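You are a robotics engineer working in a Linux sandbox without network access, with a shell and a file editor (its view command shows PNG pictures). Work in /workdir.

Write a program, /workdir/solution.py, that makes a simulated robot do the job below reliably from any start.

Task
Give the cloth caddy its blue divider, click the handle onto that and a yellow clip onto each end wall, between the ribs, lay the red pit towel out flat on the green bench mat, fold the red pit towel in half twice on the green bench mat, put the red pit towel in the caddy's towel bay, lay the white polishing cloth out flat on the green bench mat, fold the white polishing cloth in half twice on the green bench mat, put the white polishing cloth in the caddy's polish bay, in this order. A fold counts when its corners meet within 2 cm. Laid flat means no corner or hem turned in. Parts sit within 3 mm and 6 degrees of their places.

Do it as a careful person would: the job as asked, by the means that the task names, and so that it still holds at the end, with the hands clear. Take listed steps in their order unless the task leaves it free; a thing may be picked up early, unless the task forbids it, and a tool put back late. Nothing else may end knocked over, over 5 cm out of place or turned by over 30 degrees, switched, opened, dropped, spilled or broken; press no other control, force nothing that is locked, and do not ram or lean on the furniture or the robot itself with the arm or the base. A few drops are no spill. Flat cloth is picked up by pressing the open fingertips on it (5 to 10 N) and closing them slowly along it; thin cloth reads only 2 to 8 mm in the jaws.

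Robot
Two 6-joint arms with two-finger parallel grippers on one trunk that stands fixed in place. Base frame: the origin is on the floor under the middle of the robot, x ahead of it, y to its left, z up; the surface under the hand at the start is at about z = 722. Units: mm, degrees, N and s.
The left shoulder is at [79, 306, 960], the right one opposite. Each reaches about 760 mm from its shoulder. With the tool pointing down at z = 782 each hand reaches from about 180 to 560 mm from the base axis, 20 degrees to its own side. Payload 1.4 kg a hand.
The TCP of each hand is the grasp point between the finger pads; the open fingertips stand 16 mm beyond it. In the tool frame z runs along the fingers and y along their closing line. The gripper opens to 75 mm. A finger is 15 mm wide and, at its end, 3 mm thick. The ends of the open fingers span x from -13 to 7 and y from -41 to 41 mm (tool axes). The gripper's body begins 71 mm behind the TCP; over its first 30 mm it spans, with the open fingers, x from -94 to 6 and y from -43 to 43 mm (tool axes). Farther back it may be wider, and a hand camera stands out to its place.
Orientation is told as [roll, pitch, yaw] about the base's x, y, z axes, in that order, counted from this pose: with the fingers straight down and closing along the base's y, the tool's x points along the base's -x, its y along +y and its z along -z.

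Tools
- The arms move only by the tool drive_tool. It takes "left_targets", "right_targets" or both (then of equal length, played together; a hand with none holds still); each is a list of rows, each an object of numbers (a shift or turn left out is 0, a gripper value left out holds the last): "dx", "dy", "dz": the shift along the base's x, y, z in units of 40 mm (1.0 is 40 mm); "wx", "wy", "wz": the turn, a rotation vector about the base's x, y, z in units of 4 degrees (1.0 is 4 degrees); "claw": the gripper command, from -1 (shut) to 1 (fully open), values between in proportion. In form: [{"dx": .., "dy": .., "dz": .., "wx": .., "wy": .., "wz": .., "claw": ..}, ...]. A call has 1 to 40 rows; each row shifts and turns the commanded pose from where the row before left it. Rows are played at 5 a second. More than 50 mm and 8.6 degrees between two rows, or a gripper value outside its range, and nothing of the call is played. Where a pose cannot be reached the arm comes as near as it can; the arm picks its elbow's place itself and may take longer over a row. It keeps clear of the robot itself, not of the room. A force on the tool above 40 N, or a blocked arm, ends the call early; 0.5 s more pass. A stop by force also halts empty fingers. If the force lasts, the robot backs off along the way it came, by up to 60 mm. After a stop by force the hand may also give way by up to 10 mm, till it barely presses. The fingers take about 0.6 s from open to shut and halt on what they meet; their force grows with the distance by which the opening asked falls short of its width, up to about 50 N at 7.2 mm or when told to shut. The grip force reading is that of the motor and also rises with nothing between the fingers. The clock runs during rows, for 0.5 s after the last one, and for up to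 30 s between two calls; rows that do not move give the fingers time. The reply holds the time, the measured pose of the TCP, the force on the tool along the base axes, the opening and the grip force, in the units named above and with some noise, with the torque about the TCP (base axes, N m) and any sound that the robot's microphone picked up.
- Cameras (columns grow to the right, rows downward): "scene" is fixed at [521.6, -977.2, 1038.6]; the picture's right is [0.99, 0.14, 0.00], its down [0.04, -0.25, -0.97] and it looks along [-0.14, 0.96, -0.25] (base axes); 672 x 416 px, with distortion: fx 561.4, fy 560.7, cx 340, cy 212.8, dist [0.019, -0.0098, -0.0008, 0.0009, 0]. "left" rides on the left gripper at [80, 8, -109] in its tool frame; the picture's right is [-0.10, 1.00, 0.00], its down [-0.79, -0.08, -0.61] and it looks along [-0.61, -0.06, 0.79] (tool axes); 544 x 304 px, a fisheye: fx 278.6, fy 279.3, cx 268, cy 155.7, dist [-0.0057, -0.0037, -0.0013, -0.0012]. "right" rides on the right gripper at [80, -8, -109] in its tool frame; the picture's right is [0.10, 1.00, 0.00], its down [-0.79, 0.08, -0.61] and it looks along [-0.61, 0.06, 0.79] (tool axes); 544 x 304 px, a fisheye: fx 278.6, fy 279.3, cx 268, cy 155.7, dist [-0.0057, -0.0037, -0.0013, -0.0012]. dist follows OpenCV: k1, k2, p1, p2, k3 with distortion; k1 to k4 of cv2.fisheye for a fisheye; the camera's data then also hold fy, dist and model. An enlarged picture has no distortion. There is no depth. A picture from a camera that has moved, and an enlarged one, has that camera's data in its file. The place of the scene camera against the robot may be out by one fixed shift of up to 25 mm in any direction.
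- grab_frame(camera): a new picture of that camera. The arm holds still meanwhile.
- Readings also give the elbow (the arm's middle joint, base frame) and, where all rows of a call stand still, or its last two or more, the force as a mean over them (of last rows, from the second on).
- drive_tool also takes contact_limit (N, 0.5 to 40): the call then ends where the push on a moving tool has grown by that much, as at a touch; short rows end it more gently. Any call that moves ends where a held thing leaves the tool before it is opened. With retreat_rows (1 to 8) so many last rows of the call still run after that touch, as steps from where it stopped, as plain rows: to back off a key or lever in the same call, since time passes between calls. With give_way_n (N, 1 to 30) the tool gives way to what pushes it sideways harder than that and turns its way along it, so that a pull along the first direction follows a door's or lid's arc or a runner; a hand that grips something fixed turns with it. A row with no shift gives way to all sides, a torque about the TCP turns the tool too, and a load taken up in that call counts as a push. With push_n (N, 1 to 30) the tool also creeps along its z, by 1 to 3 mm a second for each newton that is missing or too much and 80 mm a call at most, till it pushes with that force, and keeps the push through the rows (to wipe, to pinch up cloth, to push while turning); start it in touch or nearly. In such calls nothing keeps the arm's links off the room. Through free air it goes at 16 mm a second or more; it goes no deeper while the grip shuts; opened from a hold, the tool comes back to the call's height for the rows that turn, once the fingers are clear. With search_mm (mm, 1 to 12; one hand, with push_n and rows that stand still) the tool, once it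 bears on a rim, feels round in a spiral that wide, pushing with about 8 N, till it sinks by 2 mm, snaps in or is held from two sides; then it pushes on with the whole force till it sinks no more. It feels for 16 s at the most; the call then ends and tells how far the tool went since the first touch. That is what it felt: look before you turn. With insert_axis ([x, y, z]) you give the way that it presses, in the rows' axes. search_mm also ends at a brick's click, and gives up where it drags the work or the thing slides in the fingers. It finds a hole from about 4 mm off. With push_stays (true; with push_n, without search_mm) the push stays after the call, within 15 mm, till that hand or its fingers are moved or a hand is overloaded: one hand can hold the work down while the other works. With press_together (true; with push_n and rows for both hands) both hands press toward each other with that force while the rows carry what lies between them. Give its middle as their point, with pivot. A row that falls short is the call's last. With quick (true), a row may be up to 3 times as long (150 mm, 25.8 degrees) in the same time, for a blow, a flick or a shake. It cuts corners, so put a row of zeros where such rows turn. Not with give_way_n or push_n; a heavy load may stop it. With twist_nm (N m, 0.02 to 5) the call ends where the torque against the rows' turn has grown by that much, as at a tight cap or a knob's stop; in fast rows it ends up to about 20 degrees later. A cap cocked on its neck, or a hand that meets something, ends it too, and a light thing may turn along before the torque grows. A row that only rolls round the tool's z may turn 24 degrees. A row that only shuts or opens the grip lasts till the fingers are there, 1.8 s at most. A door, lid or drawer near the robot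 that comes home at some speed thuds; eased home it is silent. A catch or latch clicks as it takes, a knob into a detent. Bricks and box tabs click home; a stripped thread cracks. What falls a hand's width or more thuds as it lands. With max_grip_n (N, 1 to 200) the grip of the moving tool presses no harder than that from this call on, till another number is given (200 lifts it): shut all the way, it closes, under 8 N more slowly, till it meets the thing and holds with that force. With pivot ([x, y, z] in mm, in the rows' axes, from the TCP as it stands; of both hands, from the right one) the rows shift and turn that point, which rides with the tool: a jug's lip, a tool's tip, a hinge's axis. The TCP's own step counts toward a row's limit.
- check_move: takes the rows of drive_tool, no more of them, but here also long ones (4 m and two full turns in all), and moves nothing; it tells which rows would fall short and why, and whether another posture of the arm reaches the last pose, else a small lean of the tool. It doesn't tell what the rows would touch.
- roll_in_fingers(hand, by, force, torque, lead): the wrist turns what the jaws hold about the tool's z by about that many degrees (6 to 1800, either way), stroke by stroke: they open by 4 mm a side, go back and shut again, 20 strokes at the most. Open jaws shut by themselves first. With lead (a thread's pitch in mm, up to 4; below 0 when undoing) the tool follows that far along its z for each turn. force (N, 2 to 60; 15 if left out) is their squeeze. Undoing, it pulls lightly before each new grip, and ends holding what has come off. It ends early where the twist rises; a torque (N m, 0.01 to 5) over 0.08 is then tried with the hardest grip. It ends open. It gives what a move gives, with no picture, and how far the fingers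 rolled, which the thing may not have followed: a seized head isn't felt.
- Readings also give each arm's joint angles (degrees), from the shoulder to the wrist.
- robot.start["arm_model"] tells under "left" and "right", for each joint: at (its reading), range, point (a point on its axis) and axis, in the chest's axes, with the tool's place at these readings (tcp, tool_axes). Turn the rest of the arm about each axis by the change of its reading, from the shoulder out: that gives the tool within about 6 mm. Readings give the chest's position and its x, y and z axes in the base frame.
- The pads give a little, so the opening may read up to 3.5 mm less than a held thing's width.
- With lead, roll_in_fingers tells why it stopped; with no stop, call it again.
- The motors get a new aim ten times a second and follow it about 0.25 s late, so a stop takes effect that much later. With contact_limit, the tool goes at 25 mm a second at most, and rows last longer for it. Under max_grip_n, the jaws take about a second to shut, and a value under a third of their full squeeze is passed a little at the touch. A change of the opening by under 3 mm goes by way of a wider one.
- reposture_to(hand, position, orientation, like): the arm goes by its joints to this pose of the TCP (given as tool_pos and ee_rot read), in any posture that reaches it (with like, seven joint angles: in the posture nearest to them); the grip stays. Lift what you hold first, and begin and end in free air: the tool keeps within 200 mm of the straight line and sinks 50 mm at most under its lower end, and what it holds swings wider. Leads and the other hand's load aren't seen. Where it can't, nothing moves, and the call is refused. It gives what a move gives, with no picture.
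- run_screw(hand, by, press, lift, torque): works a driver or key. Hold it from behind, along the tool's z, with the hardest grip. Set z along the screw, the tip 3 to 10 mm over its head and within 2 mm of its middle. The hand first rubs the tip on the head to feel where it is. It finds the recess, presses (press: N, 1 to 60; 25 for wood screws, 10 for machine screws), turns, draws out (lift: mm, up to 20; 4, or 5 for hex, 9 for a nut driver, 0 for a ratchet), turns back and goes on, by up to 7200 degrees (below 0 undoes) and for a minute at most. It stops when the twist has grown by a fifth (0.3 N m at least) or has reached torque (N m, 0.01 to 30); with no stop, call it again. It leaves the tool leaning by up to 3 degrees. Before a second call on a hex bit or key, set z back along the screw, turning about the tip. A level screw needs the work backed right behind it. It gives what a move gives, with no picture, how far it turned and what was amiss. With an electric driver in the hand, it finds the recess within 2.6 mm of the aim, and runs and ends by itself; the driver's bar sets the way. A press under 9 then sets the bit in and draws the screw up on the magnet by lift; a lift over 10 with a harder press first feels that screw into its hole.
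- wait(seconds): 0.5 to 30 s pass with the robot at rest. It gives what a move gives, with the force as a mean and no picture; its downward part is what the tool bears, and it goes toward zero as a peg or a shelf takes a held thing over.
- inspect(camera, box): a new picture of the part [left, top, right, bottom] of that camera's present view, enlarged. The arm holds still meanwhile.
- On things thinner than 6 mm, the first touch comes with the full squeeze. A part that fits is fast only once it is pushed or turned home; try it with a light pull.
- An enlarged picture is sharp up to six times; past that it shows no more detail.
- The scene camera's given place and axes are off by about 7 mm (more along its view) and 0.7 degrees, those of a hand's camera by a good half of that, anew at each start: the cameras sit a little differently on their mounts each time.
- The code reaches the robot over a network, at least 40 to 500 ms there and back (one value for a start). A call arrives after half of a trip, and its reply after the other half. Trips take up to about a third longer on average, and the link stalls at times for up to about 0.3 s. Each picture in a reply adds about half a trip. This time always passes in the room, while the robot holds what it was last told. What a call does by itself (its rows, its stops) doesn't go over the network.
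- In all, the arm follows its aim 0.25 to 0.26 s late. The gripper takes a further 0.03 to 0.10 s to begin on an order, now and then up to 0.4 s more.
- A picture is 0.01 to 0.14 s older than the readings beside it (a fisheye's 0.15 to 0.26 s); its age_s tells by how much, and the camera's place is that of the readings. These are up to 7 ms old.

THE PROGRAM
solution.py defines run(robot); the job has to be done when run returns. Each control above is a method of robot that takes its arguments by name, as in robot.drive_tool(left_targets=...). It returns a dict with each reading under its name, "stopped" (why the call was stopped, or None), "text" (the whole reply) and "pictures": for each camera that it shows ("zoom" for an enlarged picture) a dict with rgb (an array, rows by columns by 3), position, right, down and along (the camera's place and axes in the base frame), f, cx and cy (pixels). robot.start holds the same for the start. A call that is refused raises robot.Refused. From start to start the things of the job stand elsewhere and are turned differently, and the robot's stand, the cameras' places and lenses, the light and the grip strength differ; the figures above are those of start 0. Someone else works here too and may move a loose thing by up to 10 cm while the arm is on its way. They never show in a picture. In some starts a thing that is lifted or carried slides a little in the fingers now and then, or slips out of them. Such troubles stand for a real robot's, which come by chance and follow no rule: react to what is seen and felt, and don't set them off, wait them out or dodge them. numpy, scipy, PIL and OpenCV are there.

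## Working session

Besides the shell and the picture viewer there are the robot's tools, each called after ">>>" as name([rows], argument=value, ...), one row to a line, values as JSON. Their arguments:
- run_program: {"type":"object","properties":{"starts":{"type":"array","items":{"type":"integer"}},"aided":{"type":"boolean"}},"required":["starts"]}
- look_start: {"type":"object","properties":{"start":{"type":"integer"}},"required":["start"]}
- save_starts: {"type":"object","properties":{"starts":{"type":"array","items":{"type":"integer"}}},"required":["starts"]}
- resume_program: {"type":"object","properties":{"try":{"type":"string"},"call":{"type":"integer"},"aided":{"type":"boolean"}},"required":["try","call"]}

Start 0 reads:
time_s: 0.0
left_tool_pos: [385.2, 421.6, 941.4]
left_ee_rot: [0.8, -0.4, 0.7]
left_wrist_force: [-0.1, 0.5, 0.4]
left_moment: [0.04, -0.02, -0.02]
left_opening: 74.8
left_grasp_force: 0.0
left_joint angles: [-18.1, 25.7, 0.0, 81.7, 72.0, 90.6, -17.4]
left_elbow: [187.9, 340.9, 1198.8]
right_tool_pos: [317.9, -292.4, 1002.9]
right_ee_rot: [0.5, -0.2, 0.0]
right_wrist_force: [-0.2, -0.2, 0.6]
right_moment: [0.01, -0.01, 0.04]
right_opening: 75.3
right_grasp_force: 0.1
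right_joint angles: [1.2, 6.5, 0.0, 92.5, 80.8, 89.5, 1.2]
right_elbow: [111.0, -297.1, 1226.2]
chest position: [0.1, 0.1, 959.9]
chest axes: [[1.0, -0.0004, 0.0], [0.0004, 1.0, 0.0], [0.0, 0.0, 1.0]]
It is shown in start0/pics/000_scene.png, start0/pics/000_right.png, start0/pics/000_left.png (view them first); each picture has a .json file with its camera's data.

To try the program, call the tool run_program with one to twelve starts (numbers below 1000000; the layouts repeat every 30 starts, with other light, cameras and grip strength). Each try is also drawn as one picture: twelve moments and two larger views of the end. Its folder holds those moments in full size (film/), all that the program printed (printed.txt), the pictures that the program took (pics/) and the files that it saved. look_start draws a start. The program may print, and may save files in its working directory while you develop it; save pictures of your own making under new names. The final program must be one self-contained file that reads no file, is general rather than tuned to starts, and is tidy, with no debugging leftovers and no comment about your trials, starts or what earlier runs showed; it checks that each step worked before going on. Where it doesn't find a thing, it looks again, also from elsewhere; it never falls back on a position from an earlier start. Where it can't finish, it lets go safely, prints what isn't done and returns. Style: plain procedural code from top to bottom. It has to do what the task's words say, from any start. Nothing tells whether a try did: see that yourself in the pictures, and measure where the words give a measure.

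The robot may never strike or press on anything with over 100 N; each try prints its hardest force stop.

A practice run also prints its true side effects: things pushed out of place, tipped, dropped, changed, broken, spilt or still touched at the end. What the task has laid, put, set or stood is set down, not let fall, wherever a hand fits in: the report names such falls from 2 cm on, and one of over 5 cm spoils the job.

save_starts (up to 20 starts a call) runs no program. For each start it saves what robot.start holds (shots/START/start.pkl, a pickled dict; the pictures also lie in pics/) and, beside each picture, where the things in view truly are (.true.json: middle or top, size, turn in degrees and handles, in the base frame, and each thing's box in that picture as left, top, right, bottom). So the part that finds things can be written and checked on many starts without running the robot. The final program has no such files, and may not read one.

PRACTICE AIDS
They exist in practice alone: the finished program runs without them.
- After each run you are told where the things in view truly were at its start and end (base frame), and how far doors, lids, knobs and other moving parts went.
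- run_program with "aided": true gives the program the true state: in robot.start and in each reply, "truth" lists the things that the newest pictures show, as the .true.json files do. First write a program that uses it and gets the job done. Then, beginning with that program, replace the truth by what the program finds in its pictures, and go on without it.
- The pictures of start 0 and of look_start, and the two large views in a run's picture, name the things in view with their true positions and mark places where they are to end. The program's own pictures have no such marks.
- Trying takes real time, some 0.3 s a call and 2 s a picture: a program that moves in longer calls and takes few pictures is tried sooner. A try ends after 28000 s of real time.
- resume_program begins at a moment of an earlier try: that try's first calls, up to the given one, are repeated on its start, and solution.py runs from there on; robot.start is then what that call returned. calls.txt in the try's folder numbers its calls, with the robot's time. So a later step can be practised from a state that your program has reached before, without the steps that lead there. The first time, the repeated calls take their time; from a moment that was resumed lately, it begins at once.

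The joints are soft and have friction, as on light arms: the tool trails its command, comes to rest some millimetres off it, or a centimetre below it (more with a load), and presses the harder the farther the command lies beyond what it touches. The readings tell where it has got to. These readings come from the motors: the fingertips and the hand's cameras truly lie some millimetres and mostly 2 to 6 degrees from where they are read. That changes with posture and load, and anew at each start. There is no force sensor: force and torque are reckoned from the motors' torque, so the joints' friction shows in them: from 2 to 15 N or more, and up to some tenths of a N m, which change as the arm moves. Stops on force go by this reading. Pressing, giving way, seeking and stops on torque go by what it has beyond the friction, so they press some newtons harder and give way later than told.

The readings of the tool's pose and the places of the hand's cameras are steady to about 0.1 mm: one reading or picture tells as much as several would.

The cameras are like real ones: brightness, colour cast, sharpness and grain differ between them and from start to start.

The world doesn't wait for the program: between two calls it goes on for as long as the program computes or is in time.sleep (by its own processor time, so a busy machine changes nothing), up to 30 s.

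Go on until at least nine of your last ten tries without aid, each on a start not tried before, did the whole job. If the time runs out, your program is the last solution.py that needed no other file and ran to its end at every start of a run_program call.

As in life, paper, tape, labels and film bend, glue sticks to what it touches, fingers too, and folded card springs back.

```bash
cd /workdir; ls -laR . | head -50; cat start0/pics/*.json; nproc; free -g; python3 -c "import cv2, scipy, numpy; print(cv2.__version__, scipy.__version__, numpy.__version__)"; pip list 2>/dev/null
```

```text
.:
total 16
drwxr-xr-x  4 agent agent 4096 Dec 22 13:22 .
drwxr-xr-x 22 root  root  4096 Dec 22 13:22 ..
drwxr-xr-x  2 agent agent 4096 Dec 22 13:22 pics
drwxr-xr-x  3 agent agent 4096 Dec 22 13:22 start0

./pics:
total 8
drwxr-xr-x 2 agent agent 4096 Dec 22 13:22 .
drwxr-xr-x 4 agent agent 4096 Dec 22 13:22 ..

./start0:
total 12
drwxr-xr-x 3 agent agent 4096 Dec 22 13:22 .
drwxr-xr-x 4 agent agent 4096 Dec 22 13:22 ..
drwxr-xr-x 2 agent agent 4096 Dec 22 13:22 pics

./start0/pics:
total 808
drwxr-xr-x 2 agent agent   4096 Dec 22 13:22 .
drwxr-xr-x 3 agent agent   4096 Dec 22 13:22 ..
-rw-r--r-- 1 agent agent    275 Jan  1  1970 000_left.json
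-rw-r--r-- 1 agent agent 232759 Jan  1  1970 000_left.png
-rw-r--r-- 1 agent agent    276 Jan  1  1970 000_right.json
-rw-r--r-- 1 agent agent 224963 Jan  1  1970 000_right.png
-rw-r--r-- 1 agent agent    273 Jan  1  1970 000_scene.json
-rw-r--r-- 1 agent agent 344186 Jan  1  1970 000_scene.png
{"position": [304.8, 425.6, 1050.0], "right": [0.0868, 0.9961, 0.0143], "down": [0.7839, -0.0771, 0.616], "along": [0.6148, -0.0423, -0.7876], "f": 278.6, "cx": 268.0, "cy": 155.7, "fy": 279.3, "dist": [-0.0057, -0.0037, -0.0013, -0.0012], "model": "fisheye", "age_s": 0.192}{"position": [238.1, -301.5, 1111.1], "right": [-0.0971, 0.9952, 0.0072], "down": [0.7851, 0.0721, 0.6152], "along": [0.6117, 0.0655, -0.7883], "f": 278.6, "cx": 268.0, "cy": 155.7, "fy": 279.3, "dist": [-0.0057, -0.0037, -0.0013, -0.0012], "model": "fisheye", "age_s": 0.233}{"position": [521.6, -977.2, 1038.6], "right": [0.9898, 0.1426, 0.0], "down": [0.036, -0.2502, -0.9675], "along": [-0.1379, 0.9576, -0.2528], "f": 561.4, "cx": 340.0, "cy": 212.8, "fy": 560.7, "dist": [0.019, -0.0098, -0.0008, 0.0009, 0], "model": "radial", "age_s": 0.025}2
               total        used        free      shared  buff/cache   available
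Mem:               3           0           3           0           0           3
Swap:              0           0           0
4.12.0 1.16.1 2.3.5
```

View /workdir/start0/pics/000_scene.png

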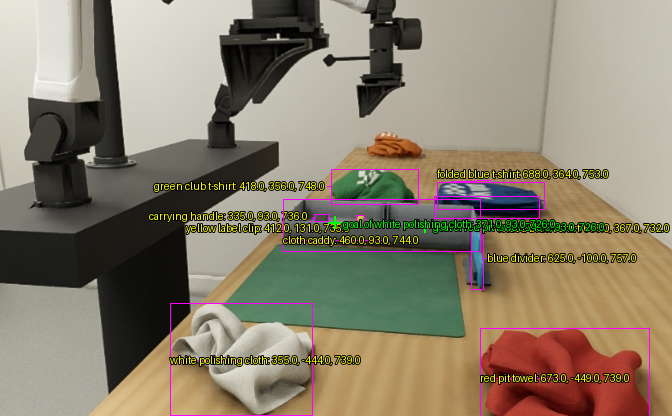

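View /workdir/start0/pics/000_right.png

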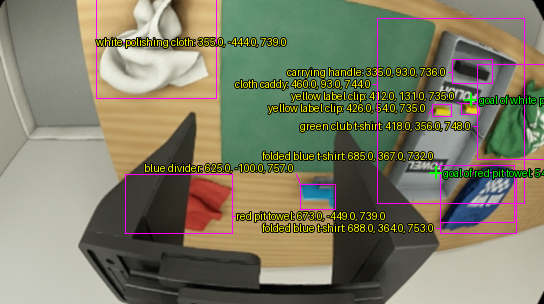

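View /workdir/start0/pics/000_left.png

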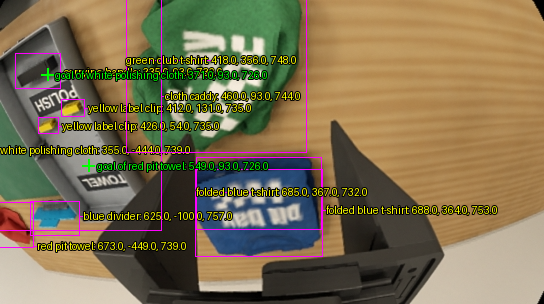

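>>> save_starts(starts=[0,1,2,3,4,5,6,7,8,9,10,11,12,13,14,15,16,17,18,19])

```text
shots/0: start.pkl, pics/000_scene.true.json, pics/000_right.true.json, pics/000_left.true.json
shots/1: start.pkl, pics/000_scene.true.json, pics/000_right.true.json, pics/000_left.true.json
shots/2: start.pkl, pics/000_scene.true.json, pics/000_right.true.json, pics/000_left.true.json
shots/3: start.pkl, pics/000_scene.true.json, pics/000_right.true.json, pics/000_left.true.json
shots/4: start.pkl, pics/000_scene.true.json, pics/000_right.true.json, pics/000_left.true.json
shots/5: start.pkl, pics/000_scene.true.json, pics/000_right.true.json, pics/000_left.true.json
shots/6: start.pkl, pics/000_scene.true.json, pics/000_right.true.json, pics/000_left.true.json
shots/7: start.pkl, pics/000_scene.true.json, pics/000_right.true.json, pics/000_left.true.json
shots/8: start.pkl, pics/000_scene.true.json, pics/000_right.true.json, pics/000_left.true.json
shots/9: start.pkl, pics/000_scene.true.json, pics/000_right.true.json, pics/000_left.true.json
shots/10: start.pkl, pics/000_scene.true.json, pics/000_right.true.json, pics/000_left.true.json
shots/11: start.pkl, pics/000_scene.true.json, pics/000_right.true.json, pics/000_left.true.json
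shots/12: start.pkl, pics/000_scene.true.json, pics/000_right.true.json, pics/000_left.true.json
shots/13: start.pkl, pics/000_scene.true.json, pics/000_right.true.json, pics/000_left.true.json
shots/14: start.pkl, pics/000_scene.true.json, pics/000_right.true.json, pics/000_left.true.json
shots/15: start.pkl, pics/000_scene.true.json, pics/000_right.true.json, pics/000_left.true.json
shots/16: start.pkl, pics/000_scene.true.json, pics/000_right.true.json, pics/000_left.true.json
shots/17: start.pkl, pics/000_scene.true.json, pics/000_right.true.json, pics/000_left.true.json
shots/18: start.pkl, pics/000_scene.true.json, pics/000_right.true.json, pics/000_left.true.json
shots/19: start.pkl, pics/000_scene.true.json, pics/000_right.true.json, pics/000_left.true.json
```

```bash
cd /workdir; ls -R shots | head -30; cat shots/0/pics/*.true.json
```

```text
shots:
0
1
10
11
12
13
14
15
16
17
18
19
2
3
4
5
6
7
8
9

shots/0:
pics
start.pkl

shots/0/pics:
000_left.json
000_left.png
000_left.true.json
{"time_s": 0.0, "things": [{"name": "blue divider", "centre": [625.0, -100.0, 757.0], "size": [171.0, 4.0, 62.0], "yaw": -90.0, "tilt": 0, "foot_top_z": [726.0, 788.0], "box": [30, 201, 79, 235]}, {"name": "carrying handle", "centre": [335.0, 93.0, 736.0], "size": [82.0, 20.0, 20.0], "yaw": -90.0, "tilt": 0, "foot_top_z": [726.0, 746.0], "box": [15, 53, 60, 88]}, {"name": "yellow label clip", "centre": [412.0, 131.0, 735.0], "size": [36.0, 11.0, 18.0], "yaw": -90.0, "tilt": 0, "foot_top_z": [726.0, 744.0], "box": [61, 99, 84, 116]}, {"name": "yellow label clip", "centre": [426.0, 54.0, 735.0], "size": [36.0, 11.0, 18.0], "yaw": 91.0, "tilt": 0, "foot_top_z": [726.0, 744.0], "box": [38, 117, 58, 133]}, {"name": "red pit towel", "centre": [673.0, -449.0, 739.0], "corners": [[705.0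, -522.0, 725.0], [764.0, -389.0, 745.0], [642.0, -322.0, 726.0], [612.0, -538.0, 728.0]], "top_z": 770.0, "own_corners": [[630.0, -424.0, 725.0], [612.0, -538.0, 728.0], [759.0, -400.0, 725.0], [642.0, -322.0, 726.0]], "lies_open": 0.4, "box": [-18, 202, 33, 247]}, {"name": "green bench mat", "top": [435.0, -175.0, 724.0], "size": [326.0, 316.0], "yaw": -90.0}, {"name": "caddy's towel bay", "top": [549.0, 93.0, 726.0], "size": [168.0, 166.0], "yaw": -90.0}, {"name": "white polishing cloth", "centre": [355.0, -444.0, 739.0], "corners": [[367.0, -520.0, 741.0], [412.0, -513.0, 723.0], [404.0, -357.0, 723.0], [276.0, -385.0, 742.0]], "top_z": 777.0, "own_corners": [[276.0, -385.0, 742.0], [272.0, -447.0, 736.0], [431.0, -481.0, 723.0], [404.0, -357.0, 723.0]], "lies_open": 0.25, "box": [-42, 139, -34, 165]}, {"name": "caddy's polish bay", "top": [371.0, 93.0, 726.0], "size": [168.0, 166.0], "yaw": -90.0}, {"name": "green club t-shirt", "centre": [418.0, 356.0, 748.0], "corners": [[321.0, 308.0, 733.0], [526.0, 266.0, 727.0], [507.0, 407.0, 734.0], [304.0, 436.0, 744.0]], "top_z": 805.0, "own_corners": [[524.0, 305.0, 724.0], [429.0, 400.0, 724.0], [426.0, 369.0, 728.0], [461.0, 267.0, 723.0]], "lies_open": 0.22, "neck": [352.0, 372.0, 726.0], "box": [126, -34, 306, 152]}, {"name": "folded blue t-shirt", "centre": [688.0, 364.0, 753.0], "size": [215.0, 244.0, 21.0], "yaw": -89.0, "tilt": 0, "foot_top_z": [743.0, 763.0], "box": [195, 169, 322, 256]}, {"name": "folded blue t-shirt", "centre": [685.0, 367.0, 732.0], "size": [215.0, 244.0, 21.0], "yaw": -91.0, "tilt": 0, "foot_top_z": [720.0, 744.0], "box": [196, 157, 321, 229]}, {"name": "cloth caddy", "centre": [460.0, 93.0, 744.0], "size": [178.0, 363.0, 44.0], "yaw": -90.0, "tilt": 0, "foot_top_z": [722.0, 766.0], "box": [-20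, -7, 161, 230]}]}{"time_s": 0.0, "things": [{"name": "blue divider", "centre": [625.0, -100.0, 757.0], "size": [171.0, 4.0, 62.0], "yaw": -90.0, "tilt": 0, "foot_top_z": [726.0, 788.0], "box": [300, 184, 335, 209]}, {"name": "carrying handle", "centre": [335.0, 93.0, 736.0], "size": [82.0, 20.0, 20.0], "yaw": -90.0, "tilt": 0, "foot_top_z": [726.0, 746.0], "box": [452, 59, 492, 83]}, {"name": "yellow label clip", "centre": [412.0, 131.0, 735.0], "size": [36.0, 11.0, 18.0], "yaw": -90.0, "tilt": 0, "foot_top_z": [726.0, 744.0], "box": [461, 103, 479, 114]}, {"name": "yellow label clip", "centre": [426.0, 54.0, 735.0], "size": [36.0, 11.0, 18.0], "yaw": 91.0, "tilt": 0, "foot_top_z": [726.0, 744.0], "box": [432, 104, 451, 116]}, {"name": "red pit towel", "centre": [673.0, -449.0, 739.0], "corners": [[705.0, -522.0, 725.0], [764.0, -389.0, 745.0], [642.0, -322.0, 726.0], [612.0, -538.0, 728.0]], "top_z": 770.0, "own_corners": [[630.0, -424.0, 725.0], [612.0, -538.0, 728.0], [759.0, -400.0, 725.0], [642.0, -322.0, 726.0]], "lies_open": 0.4, "box": [125, 174, 232, 233]}, {"name": "green bench mat", "top": [435.0, -175.0, 724.0], "size": [326.0, 316.0], "yaw": -90.0}, {"name": "caddy's towel bay", "top": [549.0, 93.0, 726.0], "size": [168.0, 166.0], "yaw": -90.0}, {"name": "white polishing cloth", "centre": [355.0, -444.0, 739.0], "corners": [[367.0, -520.0, 741.0], [412.0, -513.0, 723.0], [404.0, -357.0, 723.0], [276.0, -385.0, 742.0]], "top_z": 777.0, "own_corners": [[276.0, -385.0, 742.0], [272.0, -447.0, 736.0], [431.0, -481.0, 723.0], [404.0, -357.0, 723.0]], "lies_open": 0.25, "box": [96, -18, 216, 98]}, {"name": "caddy's polish bay", "top": [371.0, 93.0, 726.0], "size": [168.0, 166.0], "yaw": -90.0}, {"name": "green club t-shirt", "centre": [418.0, 356.0, 748.0], "corners":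 [[321.0, 308.0, 733.0], [526.0, 266.0, 727.0], [507.0, 407.0, 734.0], [304.0, 436.0, 744.0]], "top_z": 805.0, "own_corners": [[524.0, 305.0, 724.0], [429.0, 400.0, 724.0], [426.0, 369.0, 728.0], [461.0, 267.0, 723.0]], "lies_open": 0.22, "neck": [352.0, 372.0, 726.0], "box": [477, 64, 562, 159]}, {"name": "folded blue t-shirt", "centre": [688.0, 364.0, 753.0], "size": [215.0, 244.0, 21.0], "yaw": -89.0, "tilt": 0, "foot_top_z": [743.0, 763.0], "box": [440, 172, 516, 233]}, {"name": "folded blue t-shirt", "centre": [685.0, 367.0, 732.0], "size": [215.0, 244.0, 21.0], "yaw": -91.0, "tilt": 0, "foot_top_z": [720.0, 744.0], "box": [440, 165, 514, 222]}, {"name": "cloth caddy", "centre": [460.0, 93.0, 744.0], "size": [178.0, 363.0, 44.0], "yaw": -90.0, "tilt": 0, "foot_top_z": [722.0, 766.0], "box": [377, 18, 524, 203]}]}{"time_s": 0.0, "things": [{"name": "blue divider", "centre": [625.0, -100.0, 757.0], "size": [171.0, 4.0, 62.0], "yaw": -90.0, "tilt": 0, "foot_top_z": [726.0, 788.0], "box": [471, 227, 483, 289]}, {"name": "carrying handle", "centre": [335.0, 93.0, 736.0], "size": [82.0, 20.0, 20.0], "yaw": -90.0, "tilt": 0, "foot_top_z": [726.0, 746.0], "box": [314, 214, 328, 221]}, {"name": "yellow label clip", "centre": [412.0, 131.0, 735.0], "size": [36.0, 11.0, 18.0], "yaw": -90.0, "tilt": 0, "foot_top_z": [726.0, 744.0], "box": [356, 215, 364, 223]}, {"name": "yellow label clip", "centre": [426.0, 54.0, 735.0], "size": [36.0, 11.0, 18.0], "yaw": 91.0, "tilt": 0, "foot_top_z": [726.0, 744.0]}, {"name": "red pit towel", "centre": [673.0, -449.0, 739.0], "corners": [[705.0, -522.0, 725.0], [764.0, -389.0, 745.0], [642.0, -322.0, 726.0], [612.0, -538.0, 728.0]], "top_z": 770.0, "own_corners": [[630.0, -424.0, 725.0], [612.0, -538.0, 728.0], [759.0, -400.0, 725.0], [642.0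, -322.0, 726.0]], "lies_open": 0.4, "box": [480, 328, 649, 426]}, {"name": "green bench mat", "top": [435.0, -175.0, 724.0], "size": [326.0, 316.0], "yaw": -90.0}, {"name": "caddy's towel bay", "top": [549.0, 93.0, 726.0], "size": [168.0, 166.0], "yaw": -90.0}, {"name": "white polishing cloth", "centre": [355.0, -444.0, 739.0], "corners": [[367.0, -520.0, 741.0], [412.0, -513.0, 723.0], [404.0, -357.0, 723.0], [276.0, -385.0, 742.0]], "top_z": 777.0, "own_corners": [[276.0, -385.0, 742.0], [272.0, -447.0, 736.0], [431.0, -481.0, 723.0], [404.0, -357.0, 723.0]], "lies_open": 0.25, "box": [170, 303, 312, 415]}, {"name": "caddy's polish bay", "top": [371.0, 93.0, 726.0], "size": [168.0, 166.0], "yaw": -90.0}, {"name": "green club t-shirt", "centre": [418.0, 356.0, 748.0], "corners": [[321.0, 308.0, 733.0], [526.0, 266.0, 727.0], [507.0, 407.0, 734.0], [304.0, 436.0, 744.0]], "top_z": 805.0, "own_corners": [[524.0, 305.0, 724.0], [429.0, 400.0, 724.0], [426.0, 369.0, 728.0], [461.0, 267.0, 723.0]], "lies_open": 0.22, "neck": [352.0, 372.0, 726.0], "box": [331, 169, 418, 204]}, {"name": "folded blue t-shirt", "centre": [688.0, 364.0, 753.0], "size": [215.0, 244.0, 21.0], "yaw": -89.0, "tilt": 0, "foot_top_z": [743.0, 763.0], "box": [437, 182, 544, 209]}, {"name": "folded blue t-shirt", "centre": [685.0, 367.0, 732.0], "size": [215.0, 244.0, 21.0], "yaw": -91.0, "tilt": 0, "foot_top_z": [720.0, 744.0], "box": [434, 196, 539, 218]}, {"name": "cloth caddy", "centre": [460.0, 93.0, 744.0], "size": [178.0, 363.0, 44.0], "yaw": -90.0, "tilt": 0, "foot_top_z": [722.0, 766.0], "box": [283, 199, 480, 251]}]}
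```

>>> save_starts(starts=[20,21,22,23,24,25,26,27,28,29])

```text
shots/20: start.pkl, pics/000_scene.true.json, pics/000_right.true.json, pics/000_left.true.json
shots/21: start.pkl, pics/000_scene.true.json, pics/000_right.true.json, pics/000_left.true.json
shots/22: start.pkl, pics/000_scene.true.json, pics/000_right.true.json, pics/000_left.true.json
shots/23: start.pkl, pics/000_scene.true.json, pics/000_right.true.json, pics/000_left.true.json
shots/24: start.pkl, pics/000_scene.true.json, pics/000_right.true.json, pics/000_left.true.json
shots/25: start.pkl, pics/000_scene.true.json, pics/000_right.true.json, pics/000_left.true.json
shots/26: start.pkl, pics/000_scene.true.json, pics/000_right.true.json, pics/000_left.true.json
shots/27: start.pkl, pics/000_scene.true.json, pics/000_right.true.json, pics/000_left.true.json
shots/28: start.pkl, pics/000_scene.true.json, pics/000_right.true.json, pics/000_left.true.json
shots/29: start.pkl, pics/000_scene.true.json, pics/000_right.true.json, pics/000_left.true.json
```

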